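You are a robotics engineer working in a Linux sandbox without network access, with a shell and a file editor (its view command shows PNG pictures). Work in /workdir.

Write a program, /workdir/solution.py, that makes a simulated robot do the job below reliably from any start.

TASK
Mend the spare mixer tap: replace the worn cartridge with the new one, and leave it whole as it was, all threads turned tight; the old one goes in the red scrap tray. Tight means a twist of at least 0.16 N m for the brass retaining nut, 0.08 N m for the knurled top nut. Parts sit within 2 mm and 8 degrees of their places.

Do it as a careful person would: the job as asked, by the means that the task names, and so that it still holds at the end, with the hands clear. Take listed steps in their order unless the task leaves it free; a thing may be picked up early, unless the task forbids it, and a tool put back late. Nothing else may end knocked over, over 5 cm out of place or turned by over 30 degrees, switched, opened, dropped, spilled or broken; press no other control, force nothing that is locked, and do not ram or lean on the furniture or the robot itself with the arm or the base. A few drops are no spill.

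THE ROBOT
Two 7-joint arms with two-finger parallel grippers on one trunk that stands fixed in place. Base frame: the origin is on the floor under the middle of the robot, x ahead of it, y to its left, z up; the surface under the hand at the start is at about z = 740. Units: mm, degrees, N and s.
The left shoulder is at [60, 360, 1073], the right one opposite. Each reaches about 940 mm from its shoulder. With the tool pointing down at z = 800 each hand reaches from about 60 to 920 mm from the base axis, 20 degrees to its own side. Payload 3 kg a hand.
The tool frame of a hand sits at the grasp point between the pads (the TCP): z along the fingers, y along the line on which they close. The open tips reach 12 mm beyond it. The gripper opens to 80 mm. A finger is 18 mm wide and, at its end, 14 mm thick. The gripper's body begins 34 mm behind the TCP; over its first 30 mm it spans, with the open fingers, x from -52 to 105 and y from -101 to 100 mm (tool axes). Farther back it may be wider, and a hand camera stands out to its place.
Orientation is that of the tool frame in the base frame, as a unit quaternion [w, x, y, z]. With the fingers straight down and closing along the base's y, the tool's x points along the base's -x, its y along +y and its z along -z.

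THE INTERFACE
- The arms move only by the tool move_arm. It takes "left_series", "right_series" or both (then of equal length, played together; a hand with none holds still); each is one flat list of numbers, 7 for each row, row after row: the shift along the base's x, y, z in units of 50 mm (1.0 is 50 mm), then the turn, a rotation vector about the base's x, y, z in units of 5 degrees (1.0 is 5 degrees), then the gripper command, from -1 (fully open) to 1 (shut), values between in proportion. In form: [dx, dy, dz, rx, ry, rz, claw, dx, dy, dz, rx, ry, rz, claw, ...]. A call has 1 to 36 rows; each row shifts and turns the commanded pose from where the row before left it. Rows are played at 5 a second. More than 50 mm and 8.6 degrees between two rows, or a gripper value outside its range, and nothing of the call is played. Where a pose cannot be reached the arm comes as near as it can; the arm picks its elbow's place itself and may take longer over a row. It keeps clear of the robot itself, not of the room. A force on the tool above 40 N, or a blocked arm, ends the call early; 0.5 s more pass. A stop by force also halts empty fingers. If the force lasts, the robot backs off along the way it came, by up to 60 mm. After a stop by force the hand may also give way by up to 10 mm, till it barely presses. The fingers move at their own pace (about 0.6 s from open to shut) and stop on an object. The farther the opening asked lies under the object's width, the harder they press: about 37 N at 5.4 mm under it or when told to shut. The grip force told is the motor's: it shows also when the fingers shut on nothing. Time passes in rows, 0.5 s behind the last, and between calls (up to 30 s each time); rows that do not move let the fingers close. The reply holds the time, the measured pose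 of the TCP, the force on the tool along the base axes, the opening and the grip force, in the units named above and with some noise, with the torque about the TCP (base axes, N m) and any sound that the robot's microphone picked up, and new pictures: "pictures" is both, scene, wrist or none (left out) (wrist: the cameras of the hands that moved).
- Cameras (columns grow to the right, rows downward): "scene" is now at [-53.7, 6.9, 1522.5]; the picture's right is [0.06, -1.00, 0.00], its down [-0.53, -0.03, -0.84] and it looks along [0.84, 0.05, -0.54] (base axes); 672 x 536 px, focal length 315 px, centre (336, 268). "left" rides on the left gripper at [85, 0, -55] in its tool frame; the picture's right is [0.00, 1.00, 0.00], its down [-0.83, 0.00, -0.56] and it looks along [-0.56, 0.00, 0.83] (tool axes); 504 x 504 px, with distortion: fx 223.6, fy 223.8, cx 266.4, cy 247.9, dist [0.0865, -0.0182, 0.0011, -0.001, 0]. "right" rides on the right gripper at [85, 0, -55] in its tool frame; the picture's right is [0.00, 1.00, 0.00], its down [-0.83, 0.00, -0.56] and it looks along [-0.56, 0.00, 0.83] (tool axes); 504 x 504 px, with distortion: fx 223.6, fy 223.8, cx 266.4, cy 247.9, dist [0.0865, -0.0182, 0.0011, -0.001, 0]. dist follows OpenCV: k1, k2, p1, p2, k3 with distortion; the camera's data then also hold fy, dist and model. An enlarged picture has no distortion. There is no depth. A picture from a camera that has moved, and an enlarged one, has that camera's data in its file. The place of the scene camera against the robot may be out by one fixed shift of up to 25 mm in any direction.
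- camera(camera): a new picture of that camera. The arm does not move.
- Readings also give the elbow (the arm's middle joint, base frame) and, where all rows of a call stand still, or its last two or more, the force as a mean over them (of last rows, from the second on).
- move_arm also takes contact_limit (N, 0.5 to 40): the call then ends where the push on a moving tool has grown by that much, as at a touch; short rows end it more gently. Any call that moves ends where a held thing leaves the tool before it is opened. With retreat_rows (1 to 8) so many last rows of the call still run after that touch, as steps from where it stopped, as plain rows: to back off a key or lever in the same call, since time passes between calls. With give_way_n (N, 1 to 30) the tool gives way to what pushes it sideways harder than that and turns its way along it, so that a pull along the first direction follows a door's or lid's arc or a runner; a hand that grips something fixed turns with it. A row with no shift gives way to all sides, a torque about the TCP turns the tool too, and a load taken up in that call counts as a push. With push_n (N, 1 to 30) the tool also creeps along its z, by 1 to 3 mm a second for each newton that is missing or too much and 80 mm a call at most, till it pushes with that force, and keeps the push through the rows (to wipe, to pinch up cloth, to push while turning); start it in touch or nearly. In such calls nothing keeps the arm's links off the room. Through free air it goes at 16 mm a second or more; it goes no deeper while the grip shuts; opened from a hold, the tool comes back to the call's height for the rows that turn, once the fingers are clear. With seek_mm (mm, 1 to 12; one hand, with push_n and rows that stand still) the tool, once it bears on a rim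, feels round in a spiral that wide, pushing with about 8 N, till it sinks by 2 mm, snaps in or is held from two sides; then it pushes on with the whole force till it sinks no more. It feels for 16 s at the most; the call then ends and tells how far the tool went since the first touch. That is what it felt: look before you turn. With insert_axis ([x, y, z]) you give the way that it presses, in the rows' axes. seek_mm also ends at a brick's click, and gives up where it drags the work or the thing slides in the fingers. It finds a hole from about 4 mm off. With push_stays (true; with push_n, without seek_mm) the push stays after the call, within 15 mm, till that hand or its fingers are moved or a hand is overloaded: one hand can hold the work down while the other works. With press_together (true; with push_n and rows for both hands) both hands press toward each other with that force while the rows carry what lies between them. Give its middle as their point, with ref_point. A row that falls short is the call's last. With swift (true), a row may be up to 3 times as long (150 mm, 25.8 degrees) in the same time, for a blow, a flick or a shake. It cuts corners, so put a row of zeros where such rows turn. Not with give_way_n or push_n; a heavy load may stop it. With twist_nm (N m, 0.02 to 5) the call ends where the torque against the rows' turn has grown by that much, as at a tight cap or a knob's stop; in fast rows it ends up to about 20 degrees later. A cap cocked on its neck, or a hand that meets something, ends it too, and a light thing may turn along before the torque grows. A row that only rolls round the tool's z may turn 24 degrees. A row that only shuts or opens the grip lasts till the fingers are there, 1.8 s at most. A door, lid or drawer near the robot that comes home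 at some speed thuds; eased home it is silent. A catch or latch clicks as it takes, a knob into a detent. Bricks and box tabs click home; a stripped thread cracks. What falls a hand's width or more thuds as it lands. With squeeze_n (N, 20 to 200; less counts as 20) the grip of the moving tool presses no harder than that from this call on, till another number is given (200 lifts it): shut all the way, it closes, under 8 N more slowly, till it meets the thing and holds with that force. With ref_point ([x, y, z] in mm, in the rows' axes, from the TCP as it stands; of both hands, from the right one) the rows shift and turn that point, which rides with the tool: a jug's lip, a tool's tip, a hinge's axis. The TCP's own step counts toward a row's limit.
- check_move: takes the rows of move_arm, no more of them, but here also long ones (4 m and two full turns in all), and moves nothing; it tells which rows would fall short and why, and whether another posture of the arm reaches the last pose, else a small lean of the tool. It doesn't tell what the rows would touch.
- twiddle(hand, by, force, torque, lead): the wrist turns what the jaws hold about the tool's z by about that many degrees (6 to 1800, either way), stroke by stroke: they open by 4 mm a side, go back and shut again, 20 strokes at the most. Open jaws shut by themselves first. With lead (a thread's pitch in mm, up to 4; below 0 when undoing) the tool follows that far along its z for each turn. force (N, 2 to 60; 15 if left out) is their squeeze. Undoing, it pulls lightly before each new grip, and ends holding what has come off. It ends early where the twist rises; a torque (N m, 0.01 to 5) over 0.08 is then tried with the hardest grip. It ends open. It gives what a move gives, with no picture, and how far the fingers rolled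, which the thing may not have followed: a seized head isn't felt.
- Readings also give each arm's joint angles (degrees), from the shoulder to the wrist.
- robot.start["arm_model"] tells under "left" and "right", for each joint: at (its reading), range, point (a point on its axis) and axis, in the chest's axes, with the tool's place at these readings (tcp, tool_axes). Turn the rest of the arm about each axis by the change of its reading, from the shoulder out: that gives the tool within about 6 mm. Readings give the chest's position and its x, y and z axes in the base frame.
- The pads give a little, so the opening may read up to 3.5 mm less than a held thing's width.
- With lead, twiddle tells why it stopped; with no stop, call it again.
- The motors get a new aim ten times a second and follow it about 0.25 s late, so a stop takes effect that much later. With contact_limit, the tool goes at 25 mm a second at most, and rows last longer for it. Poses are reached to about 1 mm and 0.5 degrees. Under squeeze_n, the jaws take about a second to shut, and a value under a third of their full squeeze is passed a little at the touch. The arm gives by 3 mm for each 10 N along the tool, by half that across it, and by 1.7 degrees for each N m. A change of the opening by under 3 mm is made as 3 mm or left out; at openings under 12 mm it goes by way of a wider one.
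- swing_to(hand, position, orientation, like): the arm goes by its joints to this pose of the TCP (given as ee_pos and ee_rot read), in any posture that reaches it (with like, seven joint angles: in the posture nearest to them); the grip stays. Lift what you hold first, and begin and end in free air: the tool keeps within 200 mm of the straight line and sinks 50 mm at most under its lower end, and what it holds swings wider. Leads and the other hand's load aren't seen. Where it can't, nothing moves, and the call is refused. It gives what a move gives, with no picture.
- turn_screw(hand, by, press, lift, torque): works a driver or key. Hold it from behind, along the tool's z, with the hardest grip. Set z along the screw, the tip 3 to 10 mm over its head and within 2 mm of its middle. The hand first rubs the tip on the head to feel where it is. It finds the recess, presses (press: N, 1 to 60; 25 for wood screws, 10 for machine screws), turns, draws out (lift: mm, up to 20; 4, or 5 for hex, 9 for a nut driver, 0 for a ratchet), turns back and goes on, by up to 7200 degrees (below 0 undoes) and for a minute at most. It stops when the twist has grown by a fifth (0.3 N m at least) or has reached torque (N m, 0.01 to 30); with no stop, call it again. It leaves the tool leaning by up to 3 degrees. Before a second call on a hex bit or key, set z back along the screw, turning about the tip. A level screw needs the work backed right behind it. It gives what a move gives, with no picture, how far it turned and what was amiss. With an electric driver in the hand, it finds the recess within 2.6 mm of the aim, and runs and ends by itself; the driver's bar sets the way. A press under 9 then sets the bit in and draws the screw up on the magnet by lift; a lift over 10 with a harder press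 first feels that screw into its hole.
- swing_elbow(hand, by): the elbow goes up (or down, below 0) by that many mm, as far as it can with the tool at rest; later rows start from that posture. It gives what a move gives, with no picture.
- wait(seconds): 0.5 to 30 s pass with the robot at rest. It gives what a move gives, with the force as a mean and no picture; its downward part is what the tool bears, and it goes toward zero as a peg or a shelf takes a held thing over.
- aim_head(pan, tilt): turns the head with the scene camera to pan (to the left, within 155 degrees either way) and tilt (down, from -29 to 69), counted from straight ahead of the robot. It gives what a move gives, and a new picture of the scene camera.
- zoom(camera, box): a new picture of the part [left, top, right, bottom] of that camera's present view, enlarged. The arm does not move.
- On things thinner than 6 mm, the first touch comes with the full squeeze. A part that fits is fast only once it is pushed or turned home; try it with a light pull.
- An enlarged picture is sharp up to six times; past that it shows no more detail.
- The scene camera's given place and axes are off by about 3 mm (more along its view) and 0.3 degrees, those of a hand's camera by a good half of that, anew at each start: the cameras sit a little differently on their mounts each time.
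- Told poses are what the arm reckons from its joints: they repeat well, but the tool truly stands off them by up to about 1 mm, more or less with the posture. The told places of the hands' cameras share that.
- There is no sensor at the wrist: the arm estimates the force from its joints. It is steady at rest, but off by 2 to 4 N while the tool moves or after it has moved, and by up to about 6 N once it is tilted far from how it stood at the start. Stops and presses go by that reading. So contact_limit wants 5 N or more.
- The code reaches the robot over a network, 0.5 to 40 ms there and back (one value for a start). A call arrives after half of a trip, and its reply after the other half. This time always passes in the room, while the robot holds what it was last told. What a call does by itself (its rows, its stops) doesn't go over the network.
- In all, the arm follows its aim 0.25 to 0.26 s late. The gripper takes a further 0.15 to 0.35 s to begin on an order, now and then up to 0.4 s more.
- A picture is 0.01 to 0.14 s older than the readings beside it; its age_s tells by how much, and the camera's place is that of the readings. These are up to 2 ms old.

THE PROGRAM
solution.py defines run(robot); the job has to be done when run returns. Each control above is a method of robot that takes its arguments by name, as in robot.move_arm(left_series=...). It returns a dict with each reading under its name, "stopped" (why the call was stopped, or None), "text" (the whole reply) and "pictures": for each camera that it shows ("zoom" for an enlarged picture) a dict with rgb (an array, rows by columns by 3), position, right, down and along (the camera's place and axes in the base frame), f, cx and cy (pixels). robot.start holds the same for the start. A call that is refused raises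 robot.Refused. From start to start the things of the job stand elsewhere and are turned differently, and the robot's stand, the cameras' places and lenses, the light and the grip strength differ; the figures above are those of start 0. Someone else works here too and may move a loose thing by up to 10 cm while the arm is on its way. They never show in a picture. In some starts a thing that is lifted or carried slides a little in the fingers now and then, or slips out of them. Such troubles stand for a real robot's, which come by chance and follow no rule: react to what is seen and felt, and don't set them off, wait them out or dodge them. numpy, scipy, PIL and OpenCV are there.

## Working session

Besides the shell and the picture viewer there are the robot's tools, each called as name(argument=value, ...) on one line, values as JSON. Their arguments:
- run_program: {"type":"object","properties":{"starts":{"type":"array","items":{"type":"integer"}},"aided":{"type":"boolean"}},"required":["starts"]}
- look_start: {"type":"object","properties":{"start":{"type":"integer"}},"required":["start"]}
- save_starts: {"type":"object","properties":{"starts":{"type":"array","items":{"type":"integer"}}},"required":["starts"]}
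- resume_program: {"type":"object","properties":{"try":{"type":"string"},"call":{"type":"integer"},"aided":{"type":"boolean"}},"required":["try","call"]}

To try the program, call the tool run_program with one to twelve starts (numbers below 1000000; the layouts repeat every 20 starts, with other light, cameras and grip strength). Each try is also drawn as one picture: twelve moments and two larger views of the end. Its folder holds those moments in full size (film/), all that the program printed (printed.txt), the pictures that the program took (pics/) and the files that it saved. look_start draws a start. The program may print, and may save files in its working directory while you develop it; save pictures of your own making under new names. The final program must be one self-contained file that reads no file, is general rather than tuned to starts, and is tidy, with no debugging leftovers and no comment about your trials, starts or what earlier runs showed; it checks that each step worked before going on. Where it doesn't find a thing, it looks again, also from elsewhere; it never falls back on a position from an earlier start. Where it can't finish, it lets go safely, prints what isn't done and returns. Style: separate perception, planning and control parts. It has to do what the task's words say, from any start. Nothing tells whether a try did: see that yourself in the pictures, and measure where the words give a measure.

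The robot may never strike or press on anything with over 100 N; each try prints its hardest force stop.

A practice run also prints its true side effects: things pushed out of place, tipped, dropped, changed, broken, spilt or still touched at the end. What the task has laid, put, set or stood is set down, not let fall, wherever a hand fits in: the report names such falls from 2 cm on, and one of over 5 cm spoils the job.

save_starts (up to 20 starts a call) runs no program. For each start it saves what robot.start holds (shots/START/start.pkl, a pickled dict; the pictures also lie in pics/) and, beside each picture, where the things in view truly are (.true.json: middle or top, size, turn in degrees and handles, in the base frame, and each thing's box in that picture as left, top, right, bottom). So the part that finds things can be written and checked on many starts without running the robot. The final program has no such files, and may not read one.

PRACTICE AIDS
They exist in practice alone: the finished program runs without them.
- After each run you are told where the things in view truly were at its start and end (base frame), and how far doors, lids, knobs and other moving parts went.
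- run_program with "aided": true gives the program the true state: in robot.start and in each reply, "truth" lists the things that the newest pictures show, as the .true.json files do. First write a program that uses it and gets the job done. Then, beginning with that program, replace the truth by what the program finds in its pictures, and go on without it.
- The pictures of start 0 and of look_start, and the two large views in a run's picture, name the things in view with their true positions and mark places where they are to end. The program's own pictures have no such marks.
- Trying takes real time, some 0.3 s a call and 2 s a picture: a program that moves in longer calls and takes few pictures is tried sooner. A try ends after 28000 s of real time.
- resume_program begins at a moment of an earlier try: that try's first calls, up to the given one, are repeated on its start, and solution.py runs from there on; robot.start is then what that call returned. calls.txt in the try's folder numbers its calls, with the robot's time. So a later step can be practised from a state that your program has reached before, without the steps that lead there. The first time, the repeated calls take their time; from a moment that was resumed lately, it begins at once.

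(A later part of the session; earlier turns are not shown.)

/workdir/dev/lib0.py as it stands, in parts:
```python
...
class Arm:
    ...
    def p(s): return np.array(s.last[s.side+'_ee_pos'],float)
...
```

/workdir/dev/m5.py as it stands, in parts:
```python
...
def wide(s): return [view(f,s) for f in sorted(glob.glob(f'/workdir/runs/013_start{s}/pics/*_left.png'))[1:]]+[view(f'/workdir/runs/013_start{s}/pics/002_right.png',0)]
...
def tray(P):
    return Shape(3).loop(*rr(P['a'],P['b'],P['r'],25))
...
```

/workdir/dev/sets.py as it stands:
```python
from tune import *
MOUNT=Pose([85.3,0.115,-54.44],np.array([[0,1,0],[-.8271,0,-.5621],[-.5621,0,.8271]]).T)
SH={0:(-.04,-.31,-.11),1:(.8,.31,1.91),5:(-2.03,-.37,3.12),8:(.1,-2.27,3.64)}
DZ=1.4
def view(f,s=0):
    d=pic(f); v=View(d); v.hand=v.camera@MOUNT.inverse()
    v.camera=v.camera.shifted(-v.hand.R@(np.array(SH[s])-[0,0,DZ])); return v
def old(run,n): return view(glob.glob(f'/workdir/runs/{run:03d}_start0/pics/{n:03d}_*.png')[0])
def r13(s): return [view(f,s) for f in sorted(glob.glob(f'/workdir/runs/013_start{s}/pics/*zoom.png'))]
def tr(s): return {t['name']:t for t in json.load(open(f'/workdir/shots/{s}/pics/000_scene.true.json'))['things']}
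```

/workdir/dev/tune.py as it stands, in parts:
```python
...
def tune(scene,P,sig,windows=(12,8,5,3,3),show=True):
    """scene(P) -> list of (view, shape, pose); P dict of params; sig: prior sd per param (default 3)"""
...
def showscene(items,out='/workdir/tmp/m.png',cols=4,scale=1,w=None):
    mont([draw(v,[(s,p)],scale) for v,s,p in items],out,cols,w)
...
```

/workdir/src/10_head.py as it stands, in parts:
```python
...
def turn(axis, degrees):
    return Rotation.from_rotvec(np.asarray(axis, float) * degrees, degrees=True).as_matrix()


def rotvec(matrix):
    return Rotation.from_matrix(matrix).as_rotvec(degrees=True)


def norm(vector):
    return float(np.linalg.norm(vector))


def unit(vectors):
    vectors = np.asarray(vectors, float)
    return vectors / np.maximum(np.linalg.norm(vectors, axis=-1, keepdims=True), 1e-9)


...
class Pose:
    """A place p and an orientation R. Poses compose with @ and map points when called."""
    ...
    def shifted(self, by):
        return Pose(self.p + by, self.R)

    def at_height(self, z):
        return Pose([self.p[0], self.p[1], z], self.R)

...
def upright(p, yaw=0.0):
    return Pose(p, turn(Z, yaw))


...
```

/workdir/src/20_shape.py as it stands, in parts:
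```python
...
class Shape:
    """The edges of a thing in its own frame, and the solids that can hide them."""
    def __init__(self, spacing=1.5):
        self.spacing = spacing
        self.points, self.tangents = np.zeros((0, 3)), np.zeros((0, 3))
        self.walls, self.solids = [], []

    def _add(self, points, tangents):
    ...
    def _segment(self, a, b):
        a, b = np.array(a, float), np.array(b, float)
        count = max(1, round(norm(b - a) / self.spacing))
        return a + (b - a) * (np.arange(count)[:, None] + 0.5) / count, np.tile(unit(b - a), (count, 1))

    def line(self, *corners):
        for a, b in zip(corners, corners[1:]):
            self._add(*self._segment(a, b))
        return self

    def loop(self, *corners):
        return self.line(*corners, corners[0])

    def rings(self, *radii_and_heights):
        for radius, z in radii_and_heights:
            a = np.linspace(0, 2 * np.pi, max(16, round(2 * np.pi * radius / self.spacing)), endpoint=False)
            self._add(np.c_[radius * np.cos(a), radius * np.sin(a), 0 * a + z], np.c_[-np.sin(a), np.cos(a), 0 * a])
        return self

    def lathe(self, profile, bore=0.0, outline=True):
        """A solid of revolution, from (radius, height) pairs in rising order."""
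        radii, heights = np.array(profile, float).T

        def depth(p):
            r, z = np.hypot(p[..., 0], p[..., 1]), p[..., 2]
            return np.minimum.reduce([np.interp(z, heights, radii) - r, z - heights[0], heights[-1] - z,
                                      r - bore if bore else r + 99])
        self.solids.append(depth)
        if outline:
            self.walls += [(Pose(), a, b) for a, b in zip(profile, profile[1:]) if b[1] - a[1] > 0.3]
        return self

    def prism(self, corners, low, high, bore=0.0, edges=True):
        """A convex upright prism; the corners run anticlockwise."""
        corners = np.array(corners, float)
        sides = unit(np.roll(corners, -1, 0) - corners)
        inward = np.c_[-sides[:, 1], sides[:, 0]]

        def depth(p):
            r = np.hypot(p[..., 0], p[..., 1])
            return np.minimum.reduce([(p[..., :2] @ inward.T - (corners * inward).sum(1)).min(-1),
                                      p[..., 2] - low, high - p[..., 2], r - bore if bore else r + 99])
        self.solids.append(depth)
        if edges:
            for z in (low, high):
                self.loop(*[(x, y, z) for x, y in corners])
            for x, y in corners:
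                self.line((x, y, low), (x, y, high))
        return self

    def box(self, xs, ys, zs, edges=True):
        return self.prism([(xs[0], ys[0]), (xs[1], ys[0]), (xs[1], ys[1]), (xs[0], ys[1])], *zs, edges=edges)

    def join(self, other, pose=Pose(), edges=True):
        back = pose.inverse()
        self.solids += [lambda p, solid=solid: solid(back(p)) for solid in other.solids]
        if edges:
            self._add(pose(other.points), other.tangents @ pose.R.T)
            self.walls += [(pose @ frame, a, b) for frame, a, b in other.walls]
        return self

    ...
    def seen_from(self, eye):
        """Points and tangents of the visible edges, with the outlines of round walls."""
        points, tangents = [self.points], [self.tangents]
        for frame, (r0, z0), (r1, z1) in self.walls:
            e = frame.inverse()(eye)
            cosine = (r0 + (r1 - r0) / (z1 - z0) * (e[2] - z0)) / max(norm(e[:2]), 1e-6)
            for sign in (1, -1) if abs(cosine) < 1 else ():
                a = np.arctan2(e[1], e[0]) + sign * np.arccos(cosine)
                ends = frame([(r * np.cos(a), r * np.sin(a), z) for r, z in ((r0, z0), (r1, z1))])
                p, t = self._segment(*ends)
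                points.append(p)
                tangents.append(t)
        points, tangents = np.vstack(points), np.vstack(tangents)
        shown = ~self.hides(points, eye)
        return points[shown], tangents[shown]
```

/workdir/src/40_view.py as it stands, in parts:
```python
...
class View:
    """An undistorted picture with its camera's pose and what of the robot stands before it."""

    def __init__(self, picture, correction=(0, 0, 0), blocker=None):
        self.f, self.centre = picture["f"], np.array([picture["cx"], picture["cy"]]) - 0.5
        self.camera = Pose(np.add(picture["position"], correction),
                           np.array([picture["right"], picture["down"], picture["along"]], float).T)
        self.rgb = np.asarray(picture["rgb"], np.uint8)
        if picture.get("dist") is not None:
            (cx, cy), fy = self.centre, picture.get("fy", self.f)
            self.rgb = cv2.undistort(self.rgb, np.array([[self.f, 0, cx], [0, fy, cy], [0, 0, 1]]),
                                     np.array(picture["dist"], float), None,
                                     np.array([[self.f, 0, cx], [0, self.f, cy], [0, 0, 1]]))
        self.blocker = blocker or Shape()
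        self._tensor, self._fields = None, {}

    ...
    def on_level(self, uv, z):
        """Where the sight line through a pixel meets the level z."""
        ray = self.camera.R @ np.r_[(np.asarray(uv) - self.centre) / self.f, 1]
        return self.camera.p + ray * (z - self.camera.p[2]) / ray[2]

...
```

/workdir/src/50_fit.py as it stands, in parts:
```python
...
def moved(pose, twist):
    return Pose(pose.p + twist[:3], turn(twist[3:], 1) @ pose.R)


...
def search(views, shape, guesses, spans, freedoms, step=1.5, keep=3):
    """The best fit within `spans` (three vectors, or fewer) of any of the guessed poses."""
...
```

View /workdir/tmp/m.png

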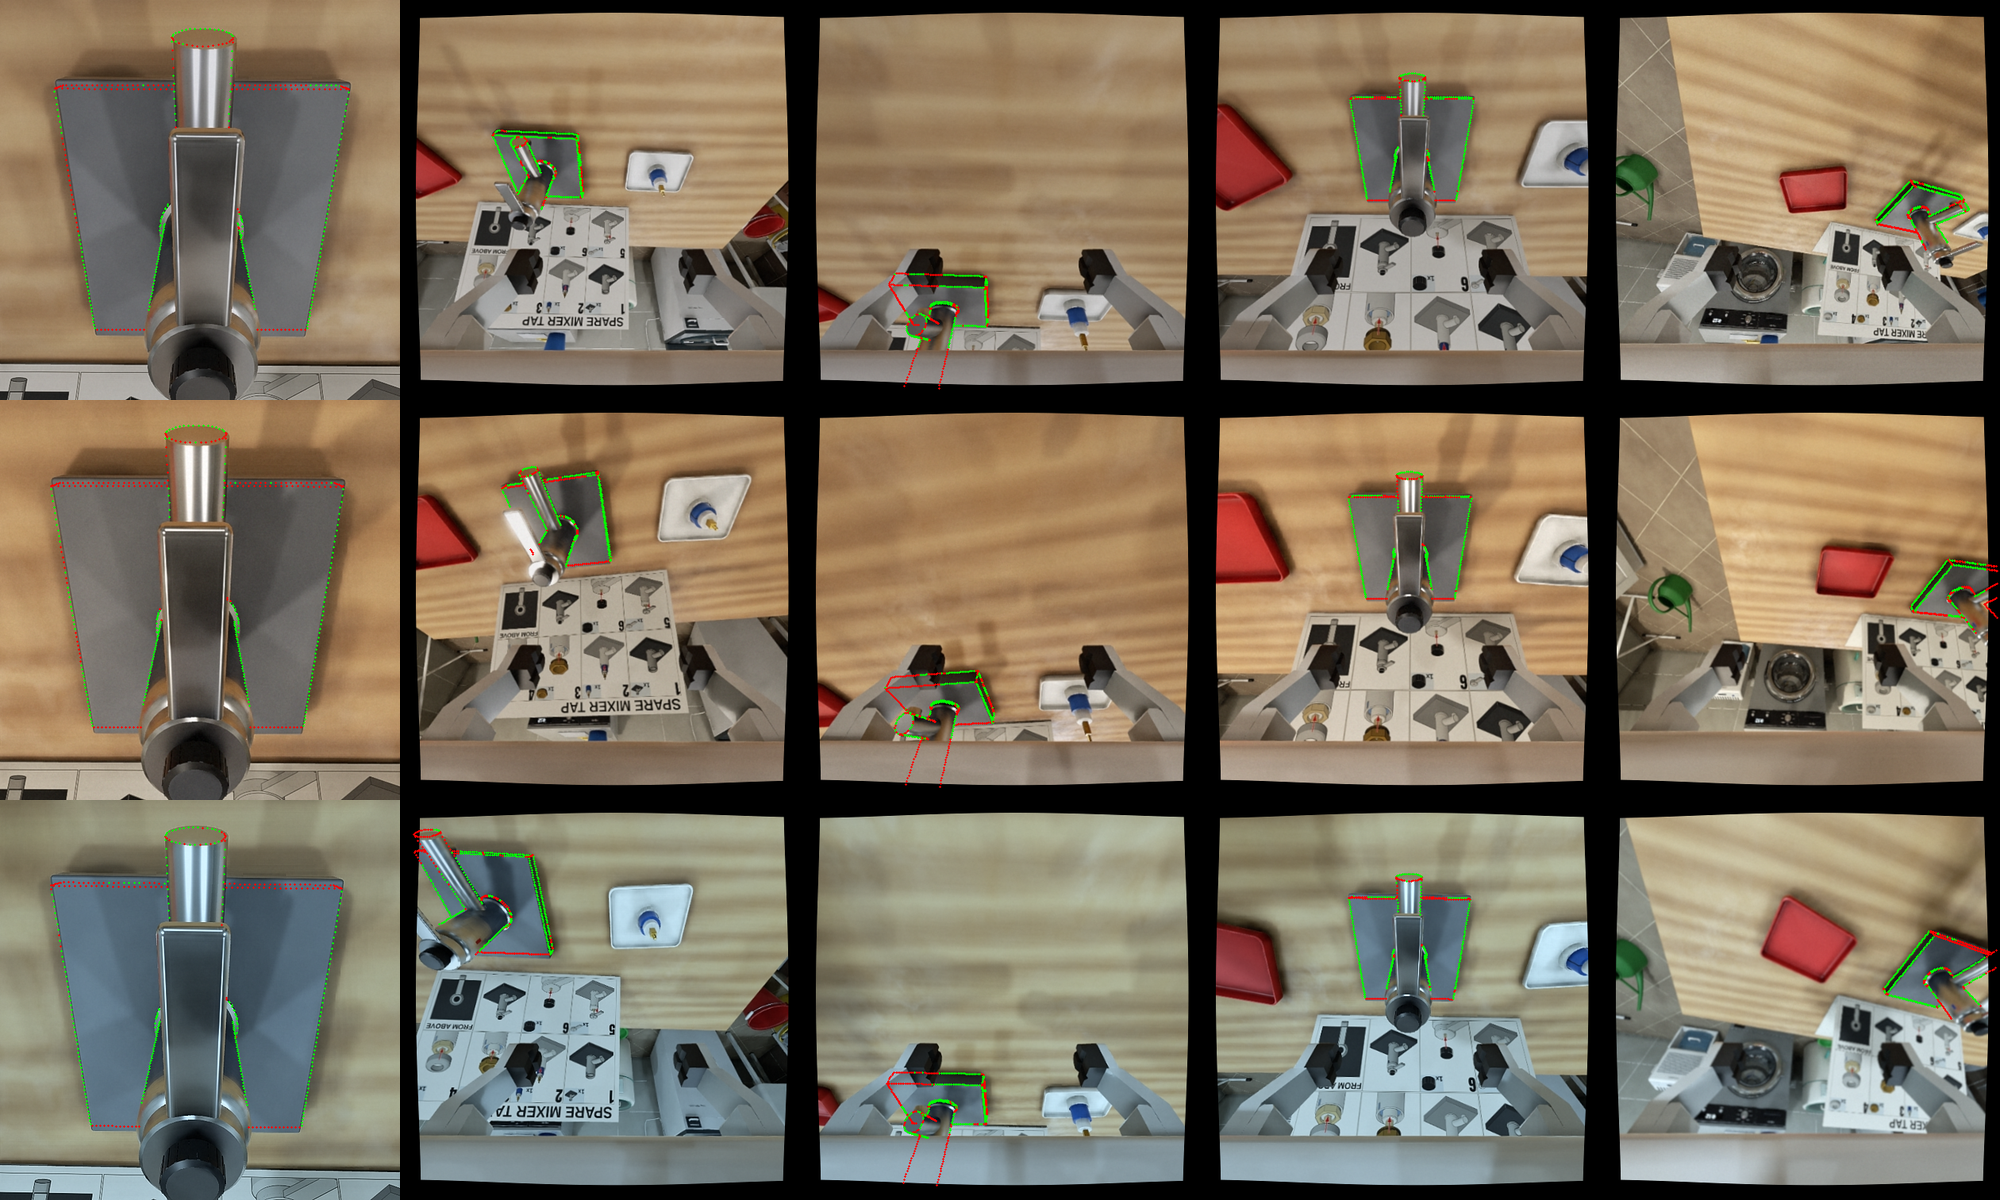

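```bash
cd /workdir/dev && cat > m6.py <<'EOF'
from m5 import *
from m3 import fit_multi
def tap(P):
    a,b=P['a'],P['b']; s=Shape(3).box((-a,a),(-b,b),(0,P['h'])).lathe([(24,P['h']),(24,128)]).lathe([(P['fr'],P['h']),(P['fr'],P['fh'])]).rings((P['fr'],P['fh']),(P['fr'],P['h']))
    sp=Shape(2).lathe([(P['sr'],24),(P['sr'],P['sl'])]).rings((P['sr'],P['sl']))
    s.join(sp,Pose([0,0,P['sz']],turn(Y,P['sa']-90)))
    s.box((-84,0),(-9.5,9.5),(155,168),edges=False).lathe([(24,128),(21,161)],outline=False)
    return s
P=dict(a=85,b=80,h=20,fr=28,fh=24,sr=12,sl=107,sz=60,sa=14)
G={0:upright([824.25,118.6,739],-3),1:upright([733.95,178.46,734.3],6.9),5:upright([815.43,113.87,747.7],-2.1),8:upright([697.57,69.6,744.1],-2.4)}
V={s:[r13(s)[6]]+wide(s) for s in SH}
def scene(P):
    c=tap(P); return [(v,c,G[s]) for s in (0,1,5,8) for v in V[s][:4]]+[(old(8,n),c,G[0]) for n in (186,)]
R=tune(scene,P,dict(sz=10,sa=8,sl=8),(12,12,8,8,5,5,3,3))
S=[scene(R)[i] for i in (0,5,6,13,16)]
P=dict(a=80,b=65,r=10); 
def scene(P):
    c=tray(P); out=[]
    for s in SH:
        T=tr(s)['red scrap tray']; g=upright(np.array(T['top'])-4*Z,T['yaw'])
        out+=[(V[s][4],c,g)]
    return out
for v,c,g in scene(P):
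    f=search([v],c,[g],[10*X,10*Y],[SHIFT_X,SHIFT_Y,TURN_Z],4); print(f.pose.p-g.p,f.pose.yaw-g.yaw,f.score)
R=tune(scene,P,{},(5,5,3,3)); S+=scene(R)[:2]
def lever(P):
    s=Shape(1.0)
    s.lathe([(21,0),(21,12.4)]).lathe([(21,12.4),(19.5,14)],outline=False).rings((21,P['c']),(19.5,14),(21,P['b']),(P['hr'],14))
    h=Shape(1.5).box((-P['L'],-19),(-P['W'],P['W']),(-P['T'],0),edges=False).line((-20,-P['W'],0),(-P['L'],-P['W'],0),(-P['L'],P['W'],0),(-20,P['W'],0)).line((-20,-P['W'],-P['T']),(-P['L'],-P['W'],-P['T']),(-P['L'],P['W'],-P['T']),(-20,P['W'],-P['T']))
    return s.join(h,Pose([0,0,P['hz']],turn(Y,P['ha'])))
P=dict(c=12.4,b=0,hr=3,L=84,W=9.5,T=5.3,hz=10,ha=7)
items=[(old(6,72),None),(old(6,68),None),(old(6,64),None),(old(6,58),None),(old(6,61),None)]
gs=[upright(items[0][0].on_level([257,358],753)-14*Z,0),upright(items[1][0].hand.at_height(739).p),upright(items[2][0].hand.p-13*Z,-3),G[0].shifted(147*Z),G[0].shifted(147*Z)]
GG=[]
for (v,_),g in zip(items,gs):
    f=search([v],lever(P),[g@Pose(R=turn(Y,-a)@turn(Z,b)) for a in (0,4) for b in (-3,0,3)],[3*X,3*Y,2*Z],np.eye(6),1.5); print(f.pose.p-g.p,rotvec(f.pose.R),f.score); GG.append(f.pose)
for i in range(5):
    for n in 'xyzabc': P[f'_{n}{i}']=0
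def scene(P):
    c=lever(P); return [(v,c,moved(GG[i],np.array([P[f'_{n}{i}'] for n in 'xyzabc']))) for i,(v,g) in enumerate(items)]
R=tune(scene,P,{},(8,8,5,5,3,3)); S+=scene(R)
showscene(S,cols=4,w=480)
EOF
time python3 m6.py
```

```text
{'a': 83.96, 'b': 78.92, 'h': 23.19, 'fr': 26.87, 'fh': 27.29, 'sr': 11.95, 'sl': 107.98, 'sz': 56.36, 'sa': 15.82} rms 1.17 inl 0.65
[ 1.9  -0.47  0.  ] -0.20661474997444884 0.9010416865348816
[-6.92 -5.75  0.  ] -0.9578623280735883 0.6510416865348816
[-2.63  4.02  0.  ] -0.11587487758437476 0.671875
[-5.55  5.37  0.  ] 0.06931770324871422 0.6927083134651184
{'a': 76.66, 'b': 64.48, 'r': 11.4} rms 1.34 inl 0.71
[ 1.61 -0.08 -1.46] [-0.04 -0.29 -3.15] 0.7631998062133789
[0.49 0.02 1.  ] [-0.11 -2.93 -3.28] 0.7857363820075989
[ 0.68 -0.    1.42] [-0.27 -5.26 -3.51] 0.7539714574813843
[ 0.58  0.26 -0.33] [-0.25 -5.24 -3.16] 0.8433350324630737
[ 0.58 -0.1   0.82] [-0.23 -5.3  -3.4 ] 0.7779276371002197
{'c': 12.42, 'b': 0.61, 'hr': 3.01, 'L': 83.77, 'W': 9.46, 'T': 7.84, 'hz': 9.93, 'ha': 7.36, '_x0': -0.31, '_y0': 0.02, '_z0': 0.29, '_a0': 0.03, '_b0': 0.16, '_c0': -0.02, '_x1': -0.24, '_y1': 0.0, '_z1': 0.11, '_a1': -0.03, '_b1': 0.12, '_c1': -0.02, '_x2': -0.16, '_y2': 0.01, '_z2': 0.03, '_a2': 0.01, '_b2': 0.22, '_c2': 0.04, '_x3': -0.12, '_y3': 0.01, '_z3': 0.09, '_a3': 0.02, '_b3': 0.16, '_c3': -0.0, '_x4': -0.17, '_y4': 0.01, '_z4': 0.07, '_a4': 0.01, '_b4': 0.13, '_c4': 0.0} rms 0.8 inl 0.77
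real	0m6.990s
user	0m7.438s
sys	0m0.219s
```

View /workdir/tmp/m.png

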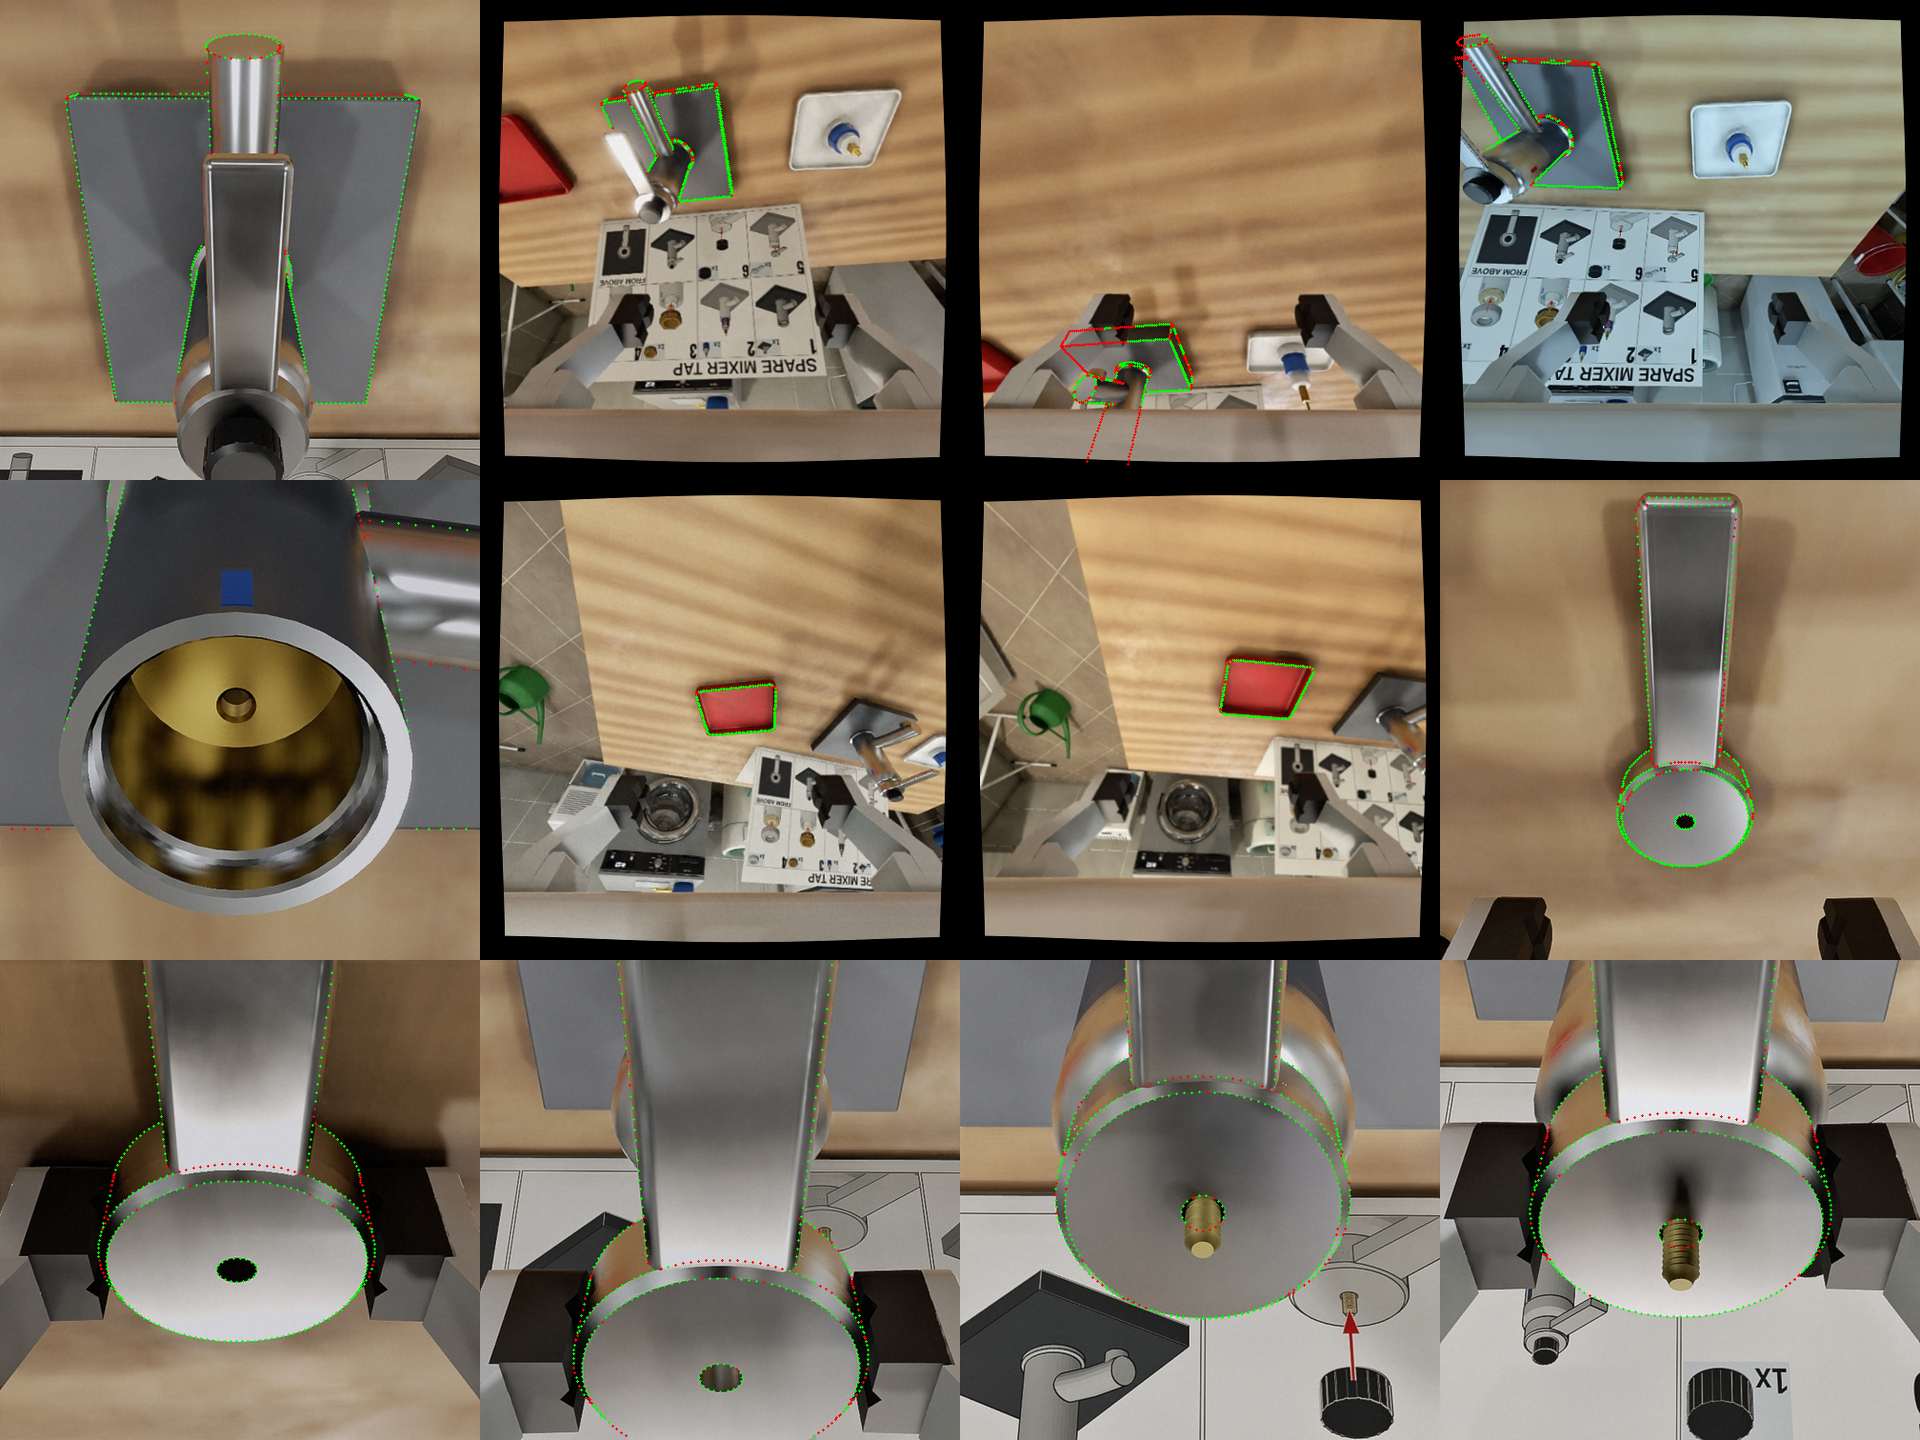

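```bash
cd /workdir && grep -h twiddle runs/*/printed.txt | cut -c1-420; echo; grep -v '^zoom' runs/012_start0/printed.txt | grep -v '^   ' | cut -c1-230 | sed -n '1,14p;48,75p'; python3 -c "
import pickle
s=pickle.load(open('shots/0/start.pkl','rb')); print([k for k in s]); m=s['arm_model']['left']; print(m); print({k:v for k,v in s['pictures']['left'].items() if k!='rgb'})"
```

```text
twiddle t 66.7 p [824.4 118.4 915.2] e [0.11 0.23 0.11] F [-0.5, -0.7, -1.4] T [0.07, -0.07, 0.25] w 36.3 g 0.0 stop None ['fingers rolled: -360.0', 'strokes: 4']
twiddle t 128.4 p [824.4 118.4 917. ] e [-0.23  0.   -0.23] F [0.3, 0.5, -0.6] T [-0.07, -0.13, 0.32] w 35.3 g 0.0 stop None ['fingers rolled: -720.0', 'strokes: 5']

grip t 399.1 p [824.9 118.1 883.6] e [-62.16   0.24   0.28] F [-0.4, -0.7, -1.0] T [0.01, -0.21, 0.47] w 64.5 g 0.0 []
go t 400.1 p [824.7 118.5 933.6] e [-62.16   0.2    0.12] F [1.1, 0.1, -0.4] T [-0.17, 0.08, -0.08] w 64.5 g 0.1 []
roll 60 t 401.2 p [824.6 119.  933.8] e [-1.6   0.23 -0.11] F [0.4, 0.7, 0.3] T [-0.18, -0.23, 0.32] w 64.5 g 0.1 []
go t 404.0 p [599.3 481.1 934.1] e [-2.75 -0.22 -0.35] F [0.2, -0.5, -0.7] T [-0.23, -0.14, 0.2] w 64.5 g 0.0 []
go t 405.3 p [600.  479.9 789.2] e [-3.21  0.12 -0.23] F [0.9, -0.6, 0.2] T [-0.21, -0.06, 0.41] w 64.5 g 0.0 []
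fine0 t 406.3 p [599.  478.9 752.6] e [-3.21  0.58 -0.1 ] F [0.3, -0.2, 0.1] T [-0.05, -0.09, 0.27] w 64.5 g 0.2 ['stopped in row 1 (left hand): the force on the tool passed its limit at 40 N (the readings are from after the stop)
fine1 t 407.0 p [598.8 480.4 753.4] e [-3.21  0.58 -0.21] F [0.3, 0.2, -0.2] T [-0.02, -0.24, 0.15] w 64.5 g 0.1 []
grip t 408.6 p [598.7 480.4 753.4] e [-3.21  0.58 -0.21] F [0.2, 0.2, -0.1] T [-0.03, -0.25, 0.14] w 48.0 g 27.3 []
go t 410.1 p [598.2 481.3 933.7] e [-3.21  0.69 -0.21] F [0.5, 1.5, -1.9] T [-0.3, 0.08, 0.21] w 48.0 g 27.3 []
fine0 t 412.8 p [823.7 119.2 934.7] e [-3.21  0.46 -0.1 ] F [0.4, -0.1, -0.3] T [-0.06, -0.23, 0.29] w 48.0 g 27.2 []
fine1 t 413.6 p [824.3 117.8 933.5] e [-3.21  0.58 -0.21] F [1.1, 0.7, 0.4] T [-0.07, 0.13, 0.12] w 48.0 g 27.5 []
go t 414.9 p [824.3 117.9 898.3] e [-3.21  0.58 -0.21] F [0.7, -0.3, 0.3] T [-0.05, -0.18, 0.24] w 48.0 g 27.2 []
go t 417.8 p [824.3 117.9 882.5] e [-3.21  0.58 -0.21] F [-0.2, 0.8, -0.3] T [-0.05, -0.18, 0.17] w 48.0 g 27.4 ["stopped in row 12 (left hand): the force on the tool changed by as much as was asked; the commanded pose now lies on
push t 419.9 p [824.8 118.  880.4] e [-3.09  0.   -0.11] F [-18.6, 6.5, 27.7] T [0.21, -0.08, 0.38] w 48.0 g 26.6 ['heard: snap']
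grip t 474.8 p [824.6 118.2 917.9] e [79.77  0.22  0.26] F [0.7, -0.1, 0.4] T [-0.09, -0.01, 0.13] w 22.6 g 16.9 []
roll -300 t 480.7 p [824.7 118.2 917.2] e [140.02   0.26  -0.39] F [-0.6, -0.1, 0.1] T [-0.18, -0.08, 0.14] w 22.6 g 17.0 []
grip t 482.4 p [824.9 118.1 917.9] e [140.02   0.26  -0.39] F [0.3, 0.1, -0.7] T [-0.16, -0.01, 0.24] w 36.6 g 0.1 []
roll 300 t 485.5 p [824.2 118.  917.3] e [80.51  0.15  0.17] F [1.5, -0.5, 0.5] T [0.25, -0.19, 0.2] w 36.6 g 0.0 []
grip t 487.2 p [824.5 117.9 917.5] e [79.86  0.15  0.18] F [2.0, -0.3, 0.8] T [0.04, -0.12, 0.17] w 22.6 g 16.7 []
roll -300 t 490.9 p [824.5 118.  917. ] e [139.87   0.19  -0.18] F [-0.9, -0.1, -0.7] T [0.17, 0.21, 0.13] w 22.6 g 18.8 []
grip t 492.1 p [824.9 118.1 918.2] e [139.87   0.19  -0.18] F [0.7, -0.7, -0.3] T [-0.04, 0.0, 0.38] w 35.6 g 0.1 []
roll 300 t 495.4 p [824.6 118.6 917.4] e [80.1   0.56  0.13] F [-0.1, -0.5, 0.5] T [0.0, -0.05, 0.38] w 35.6 g 0.1 []
grip t 497.1 p [824.9 118.4 917.6] e [80.1   0.56  0.13] F [0.9, -0.4, 0.2] T [-0.01, -0.13, 0.38] w 22.6 g 17.2 []
roll -300 t 501.4 p [824.6 118.4 917. ] e [139.87   0.37  -0.35] F [-1.5, 1.0, -1.6] T [0.01, -0.23, 0.15] w 22.6 g 16.2 []
grip t 503.3 p [824.6 118.4 917.7] e [139.87   0.37  -0.35] F [0.2, -1.3, 0.5] T [0.29, -0.04, 0.32] w 36.6 g 0.1 []
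roll 300 t 506.6 p [825.2 118.1 918.3] e [80.02  0.22  0.26] F [0.9, 0.8, 0.3] T [-0.13, 0.04, 0.01] w 36.6 g 0.0 []
grip t 508.1 p [825.  118.2 918.2] e [79.86  0.29  0.35] F [1.1, 1.0, 0.4] T [-0.01, 0.11, 0.1] w 22.6 g 17.7 []
roll -300 t 512.9 p [824.7 118.1 917.7] e [-171.05   -0.25   -0.21] F [-0.3, -0.8, 0.1] T [0.12, -0.04, 0.25] w 22.6 g 17.4 ['stopped in row 14 (left hand): the torque grew by the amount asked; the commanded pose is now the measur
roll -3 t 513.6 p [824.7 118.1 917.7] e [-173.93   -0.25   -0.33] F [0.1, 1.0, -0.6] T [-0.21, -0.03, 0.37] w 22.6 g 17.9 []
roll -3 t 514.3 p [824.7 118.1 917.8] e [-177.02   -0.23   -0.22] F [-0.4, 0.2, -1.1] T [-0.16, 0.0, 0.46] w 22.6 g 17.9 []
roll -3 t 515.0 p [824.6 118.1 917.8] e [180.    -0.23  -0.23] F [0.4, 0.0, 0.2] T [0.1, 0.19, 0.46] w 22.6 g 18.0 []
roll -3 t 515.8 p [824.7 118.1 917.8] e [177.02  -0.22  -0.23] F [0.3, 1.1, 0.0] T [-0.19, -0.15, 0.54] w 22.6 g 17.7 []
roll -3 t 516.5 p [824.7 118.1 917.8] e [173.93  -0.22  -0.24] F [-0.6, -0.1, -0.1] T [0.01, -0.15, 0.37] w 22.6 g 18.0 []
roll -3 t 517.2 p [824.8 118.1 917.8] e [171.17  -0.22  -0.13] F [-0.6, 0.0, -0.6] T [0.06, -0.32, 0.53] w 22.6 g 18.1 []
roll -3 t 517.9 p [824.8 118.1 917.8] e [167.95  -0.22  -0.14] F [0.7, 0.0, -0.4] T [0.1, 0.23, 0.33] w 22.6 g 17.9 []
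roll -3 t 518.6 p [824.8 118.1 917.8] e [165.07  -0.21  -0.14] F [1.2, -0.1, 0.1] T [0.11, 0.16, 0.36] w 22.6 g 18.1 []
['stopped', 'text', 'clock', 'left_ee_pos', 'left_ee_rot', 'left_ft_force', 'left_torque', 'left_width', 'left_grip_force', 'left_joint angles', 'left_elbow', 'right_ee_pos', 'right_ee_rot', 'right_ft_force', 'right_torque', 'right_width', 'right_grip_force', 'right_joint angles', 'right_elbow', 'chest position', 'chest axes', 'head pan, tilt', 'pictures', 'arm_model']
{'at': [0.96, -12.27, 1.86, 131.42, 0.45, 60.86, 2.55], 'range': [[-164.0, 164.0], [-99.0, 99.0], [-164.0, 164.0], [6.0, 174.0], [-164.0, 164.0], [-33.0, 179.0], [-209.0, 119.0]], 'point': [[60.0, 360.0, 0.0], [60.0, 360.0, 0.0], [-7.2, 361.1, 308.8], [73.4, 357.1, 326.3], [448.5, 339.7, 211.3], [448.5, 339.7, 211.3], [536.4, 335.8, 104.3]], 'axis': [[0.0, 0.0, -1.0], [0.0168, 0.9999, 0.0], [0.2125, -0.0036, -0.9771], [0.0484, 0.9988, 0.0069], [-0.8725, 0.039, 0.4871], [0.0446, 0.999, 0.0001], [0.0002, -0.0001, 1.0]], 'slides': [False, False, False, False, False, False, False], 'tcp': [536.4, 335.8, 4.3], 'tool_axes': [[-1.0, 0.0002, 0.0002], [0.0002, 1.0, 0.0001], [-0.0002, 0.0001, -1.0]]}
{'position': array([ 451. ,  336.2, 1131.8]), 'right': array([1.0e-04, 1.0e+00, 1.2e-03]), 'down': array([ 8.269e-01, -8.000e-04,  5.622e-01]), 'along': array([ 0.5622,  0.0009, -0.827 ]), 'f': 223.6, 'cx': 266.4, 'cy': 247.9, 'fy': 223.8, 'dist': array([ 0.0865, -0.0182,  0.0011, -0.001 ,  0.    ]), 'model': 'radial', 'age_s': 0.121}
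```

```bash
cd /workdir && python3 - <<'EOF'
s=open('src/20_shape.py').read()
s=s.replace("        self.walls, self.solids = [], []\n","        self.horizons, self.solids = [], []\n")
a=s.index("    def lathe("); b=s.index("    def prism(")
s=s[:a]+'''    def lathe(self, *profile, bore=0.0):
        """A solid of revolution, from (radius, height) pairs in rising order."""
        radii, heights = np.array(profile, float).T

        def depth(p):
            r, z = np.hypot(p[..., 0], p[..., 1]), p[..., 2]
            return np.minimum.reduce([np.interp(z, heights, radii) - r, z - heights[0], heights[-1] - z,
                                      r - bore if bore else r + 99])
        self.solids.append(depth)
        return self

    def cylinder(self, radius, low, high, bore=0.0):
        def horizon(eye):
            spread = np.arccos(min(1.0, radius / max(norm(eye[:2]), 1e-6)))
            for a in np.arctan2(eye[1], eye[0]) + np.array([spread, -spread]) if spread else ():
                yield self._segment(*[(radius * np.cos(a), radius * np.sin(a), z) for z in (low, high)])
        self.horizons.append(horizon)
        return self.lathe((radius, low), (radius, high), bore=bore)

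    def shoulder(self, radius, top, rounding, bore=0.0):
        """The rounded upper end of a cylinder."""
        centres = Shape(self.spacing).rings((radius - rounding, top - rounding))
        outward = unit(centres.points * [1, 1, 0])

        def horizon(eye):
            out, up = ((eye - centres.points) * outward).sum(1), eye[2] - centres.points[:, 2]
            for sign in (1, -1):
                slope = np.arctan2(up, out) + sign * np.arccos(np.minimum(1, rounding / np.hypot(out, up)))
                points = centres.points + rounding * (outward * np.cos(slope)[:, None] + np.outer(np.sin(slope), Z))
                on_it = (slope > 0) & (slope < np.pi / 2)
                yield points[on_it], centres.tangents[on_it]
        self.horizons.append(horizon)
        return self.lathe(*[(radius - rounding * (1 - np.cos(a)), top - rounding * (1 - np.sin(a)))
                            for a in np.linspace(0, np.pi / 2, 7)], bore=bore)

'''+s[b:]
s=s.replace("""            self.walls += [(pose @ frame, a, b) for frame, a, b in other.walls]
""","""            self.horizons += [lambda eye, horizon=horizon: [(pose(p), t @ pose.R.T) for p, t in horizon(back(eye))]
                              for horizon in other.horizons]
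""")
a=s.index("        points, tangents = [self.points], [self.tangents]"); b=s.index("        shown = ~self.hides")
s=s[:a]+"""        pieces = [(self.points, self.tangents)] + [piece for horizon in self.horizons for piece in horizon(eye)]
        points, tangents = (np.vstack(column) for column in zip(*pieces))
"""+s[b:]
open('src/20_shape.py','w').write(s)
s=open('src/40_view.py').read()
a=s.index('        if picture.get("dist")'); b=s.index("        self.blocker = blocker")
s=s[:a]+s[b:]
s=s.replace("An undistorted picture","An enlarged picture")
open('src/40_view.py','w').write(s)
EOF
cat > src/30_parts.py <<'EOF'


def pads_shape(opening):
    """The sharp edges of the grooved finger pads, in the tool's frame."""
    shape, half, back, thickness = Shape(0.5), 8.83, -5.1, 9.43
    for side in (1, -1):
        def at(x, inset, z):
            return x, side * (opening / 2 + inset), z
        shape.line(*[at(x, inset, back) for x, inset in
                     ((half, 8.4), (half, 0), (2.15, 0), (0, 1.5), (-2.15, 0), (-half, 0), (-half, 8.4))])
        shape.line(at(-half, 0, back), at(-half, 0, 1.7)).line(at(half, thickness, back), at(half, thickness, 7.4))
        shape.line(at(6.83, 0.5, 11.43), at(6.83, 8.4, 11.65))
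    return shape


def gripper_shape(opening):
    shape = Shape().box((-52, 10), (-101, 101), (-90, -33), edges=False)
    for side in (1, -1):
        for near, far, zs in ((0, 14.5, (-5.5, 12)), (9, 27, (-17, -5)), (14, 42, (-34, -17))):
            shape.box((-9.3, 9.3), sorted(side * (opening / 2 + y) for y in (near, far)), zs, edges=False)
    return shape


def cartridge_shape():
    shape = Shape(1.0).cylinder(17.5, 3.5, 36).cylinder(13, 36, 50.2).cylinder(2.45, 68.6, 80.5)
    shape.rings((17.5, 3.5), (17.5, 36), (13, 36), (13, 50.2), (1.5, 82)).box((-4.4, 4.4), (-4.4, 4.4), (51, 68.6))
    for side, x in itertools.product((1, -1), (0.7, -0.7)):
        shape.line((x, side * 13, 36), (x, side * 17.5, 36), (x, side * 17.5, 6))
    return shape


def brass_nut_shape():
    corners = [turn(Z, a)[:2, 0] * 19 / np.cos(np.pi / 6) for a in range(0, 360, 60)]
    return Shape(1.0).prism(corners, 6, 17, bore=13.45).lathe((20, 0), (20, 6), bore=13.45).rings((13.45, 17), (13.45, 0))


def dome_shape():
    return Shape(1.0).cylinder(24.5, 0, 10, bore=22.5).shoulder(24.5, 18, 8, bore=12.5).rings((12.5, 18), (24.5, 0))


def lever_shape():
    handle = Shape().box((-84, -19), (-9.5, 9.5), (-6, 0), edges=False)
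    for z in (0, -6):
        handle.line((-20, -9.5, z), (-84, -9.5, z), (-84, 9.5, z), (-20, 9.5, z))
    hub = Shape(1.0).cylinder(21, 0.5, 12.4).lathe((21, 12.4), (19.5, 14))
    return hub.rings((21, 0.5), (21, 12.4), (19.5, 14), (3, 14)).join(handle, Pose(10 * Z, turn(Y, 7.2)))


def top_nut_shape():
    shape = Shape(0.8).cylinder(11.75, 0, 12.2).lathe((11.75, 12.2), (9.57, 14))
    return shape.rings((11.75, 0), (11.75, 12.2), (9.57, 14))


def tap_neck_shape():
    shape = Shape(1.0).cylinder(24, 100, 128, bore=20.9).lathe((24, 24), (24, 119), bore=17.8)
    return shape.rings((24, 128), (20.9, 128))


def tap_stand_shape():
    spout = Shape(2.0).cylinder(12, 26, 108).rings((12, 108))
    shape = Shape(2.0).box((-84, 84), (-79, 79), (0, PLATE_TOP)).cylinder(24, PLATE_TOP, 100)
    return shape.join(spout, Pose(56.4 * Z, turn(Y, 15.8 - 90)))


def tray_shape():
    corners = [np.array([x * 69, y * 54, TRAY_RIM]) + 11 * turn(Z, 90 * quarter + a)[:, 0]
               for quarter, (x, y) in enumerate(((1, 1), (-1, 1), (-1, -1), (1, -1))) for a in (0, 30, 60, 90)]
    return Shape(3.0).loop(*corners)


@dataclass(eq=False)
class Part:
    """A part of the tap. Its frame lies at its foot, on its axis; when fitted it is turned like the tap's."""
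    name: str
    shape: Shape
    height: float
    seat: float      # its foot over the tap's foot, when fitted
    grip: float      # the TCP over its foot
    width: float     # the jaws' reading on it
    period: float    # the turn after which it looks the same; 0 if it is round
    pitch: float = 0.0
    turns: int = 0

    @property
    def middle(self):
        return self.height / 2 * Z


PLATE_TOP, TAP_RIM, TRAY_FLOOR, TRAY_RIM, HOLDER_FLOOR = 23.5, 128.0, 4.0, 25.0, 5.0
WORN = Part("worn cartridge", cartridge_shape(), height=82, seat=86.5, grip=55.5, width=24.8, period=180)
NEW = Part("new cartridge", cartridge_shape(), height=82, seat=86.5, grip=55.5, width=24.8, period=180)
BRASS_NUT = Part("brass nut", brass_nut_shape(), height=17, seat=123, grip=19.5, width=37.5, period=60, pitch=1.5, turns=3)
DOME = Part("dome cover", dome_shape(), height=18, seat=128.5, grip=13.5, width=48.0, period=0)
LEVER = Part("lever", lever_shape(), height=14, seat=147, grip=13.8, width=41.5, period=360)
TOP_NUT = Part("top nut", top_nut_shape(), height=14, seat=161, grip=14.0, width=22.6, period=0, pitch=0.8, turns=4)
TRAY_SHAPE = tray_shape()


def tap_shape(fitted, with_stand):
    shape = tap_neck_shape().join(tap_stand_shape(), edges=with_stand)
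    for part in fitted:
        shape.join(part.shape, fitted[part])
    return shape
EOF
cat > dev/m7.py <<'EOF'
from sets import *
from m3 import A
def dome(P): return Shape(1.0).cylinder(24.5, 0, 18-P['ro']-P['dt'], bore=22.5).shoulder(24.5, 18-P['dt'], P['ro'], bore=12.5).rings((P['r'], 18), (24.5, 0))
def tab(v): return upright(v.on_level([252,252],748)-[0,0,9],v.hand.yaw)
P=dict(ro=8,dt=0,r=12.5)
items=[(old(6,75),upright(A+128.5*Z)),(old(6,78),upright(A+128.5*Z)),(old(6,89),tab(old(6,89))),(old(6,85),upright(old(6,85).hand.at_height(739).p))]
G=[]
for i,(v,g) in enumerate(items):
    f=search([v],dome(P),[g],[7*X,3*Y],SHIFTS); G.append(f.pose); print(f.pose.p-g.p,f.score)
    for n in 'xyz': P[f'_{n}{i}']=0
def scene(P):
    c=dome(P); return [(v,c,G[i].shifted([P[f'_{n}{i}'] for n in 'xyz'])) for i,(v,g) in enumerate(items)]
R=tune(scene,P,{},(12,12,8,5,3,3)); showscene(scene(R),cols=4,w=480)
EOF
cd dev; sed -i 's/^from m3 import A/A=np.array([824.5,118.4,739])/' m7.py; python3 m7.py
```

```text
[ 0.48  0.13 -1.77] 0.8201754093170166
[ 0.08  0.08 -0.38] 0.5674127340316772
[ 5.83 -0.05  0.29] 0.8101798295974731
[0.3  0.04 0.57] 0.7663885354995728
{'ro': 4.74, 'dt': 2.51, 'r': 12.44, '_x0': -0.18, '_y0': 0.01, '_z0': 0.36, '_x1': -0.18, '_y1': 0.01, '_z1': 0.16, '_x2': -0.14, '_y2': 0.01, '_z2': 0.22, '_x3': -0.01, '_y3': 0.0, '_z3': -0.01} rms 0.76 inl 0.8
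```

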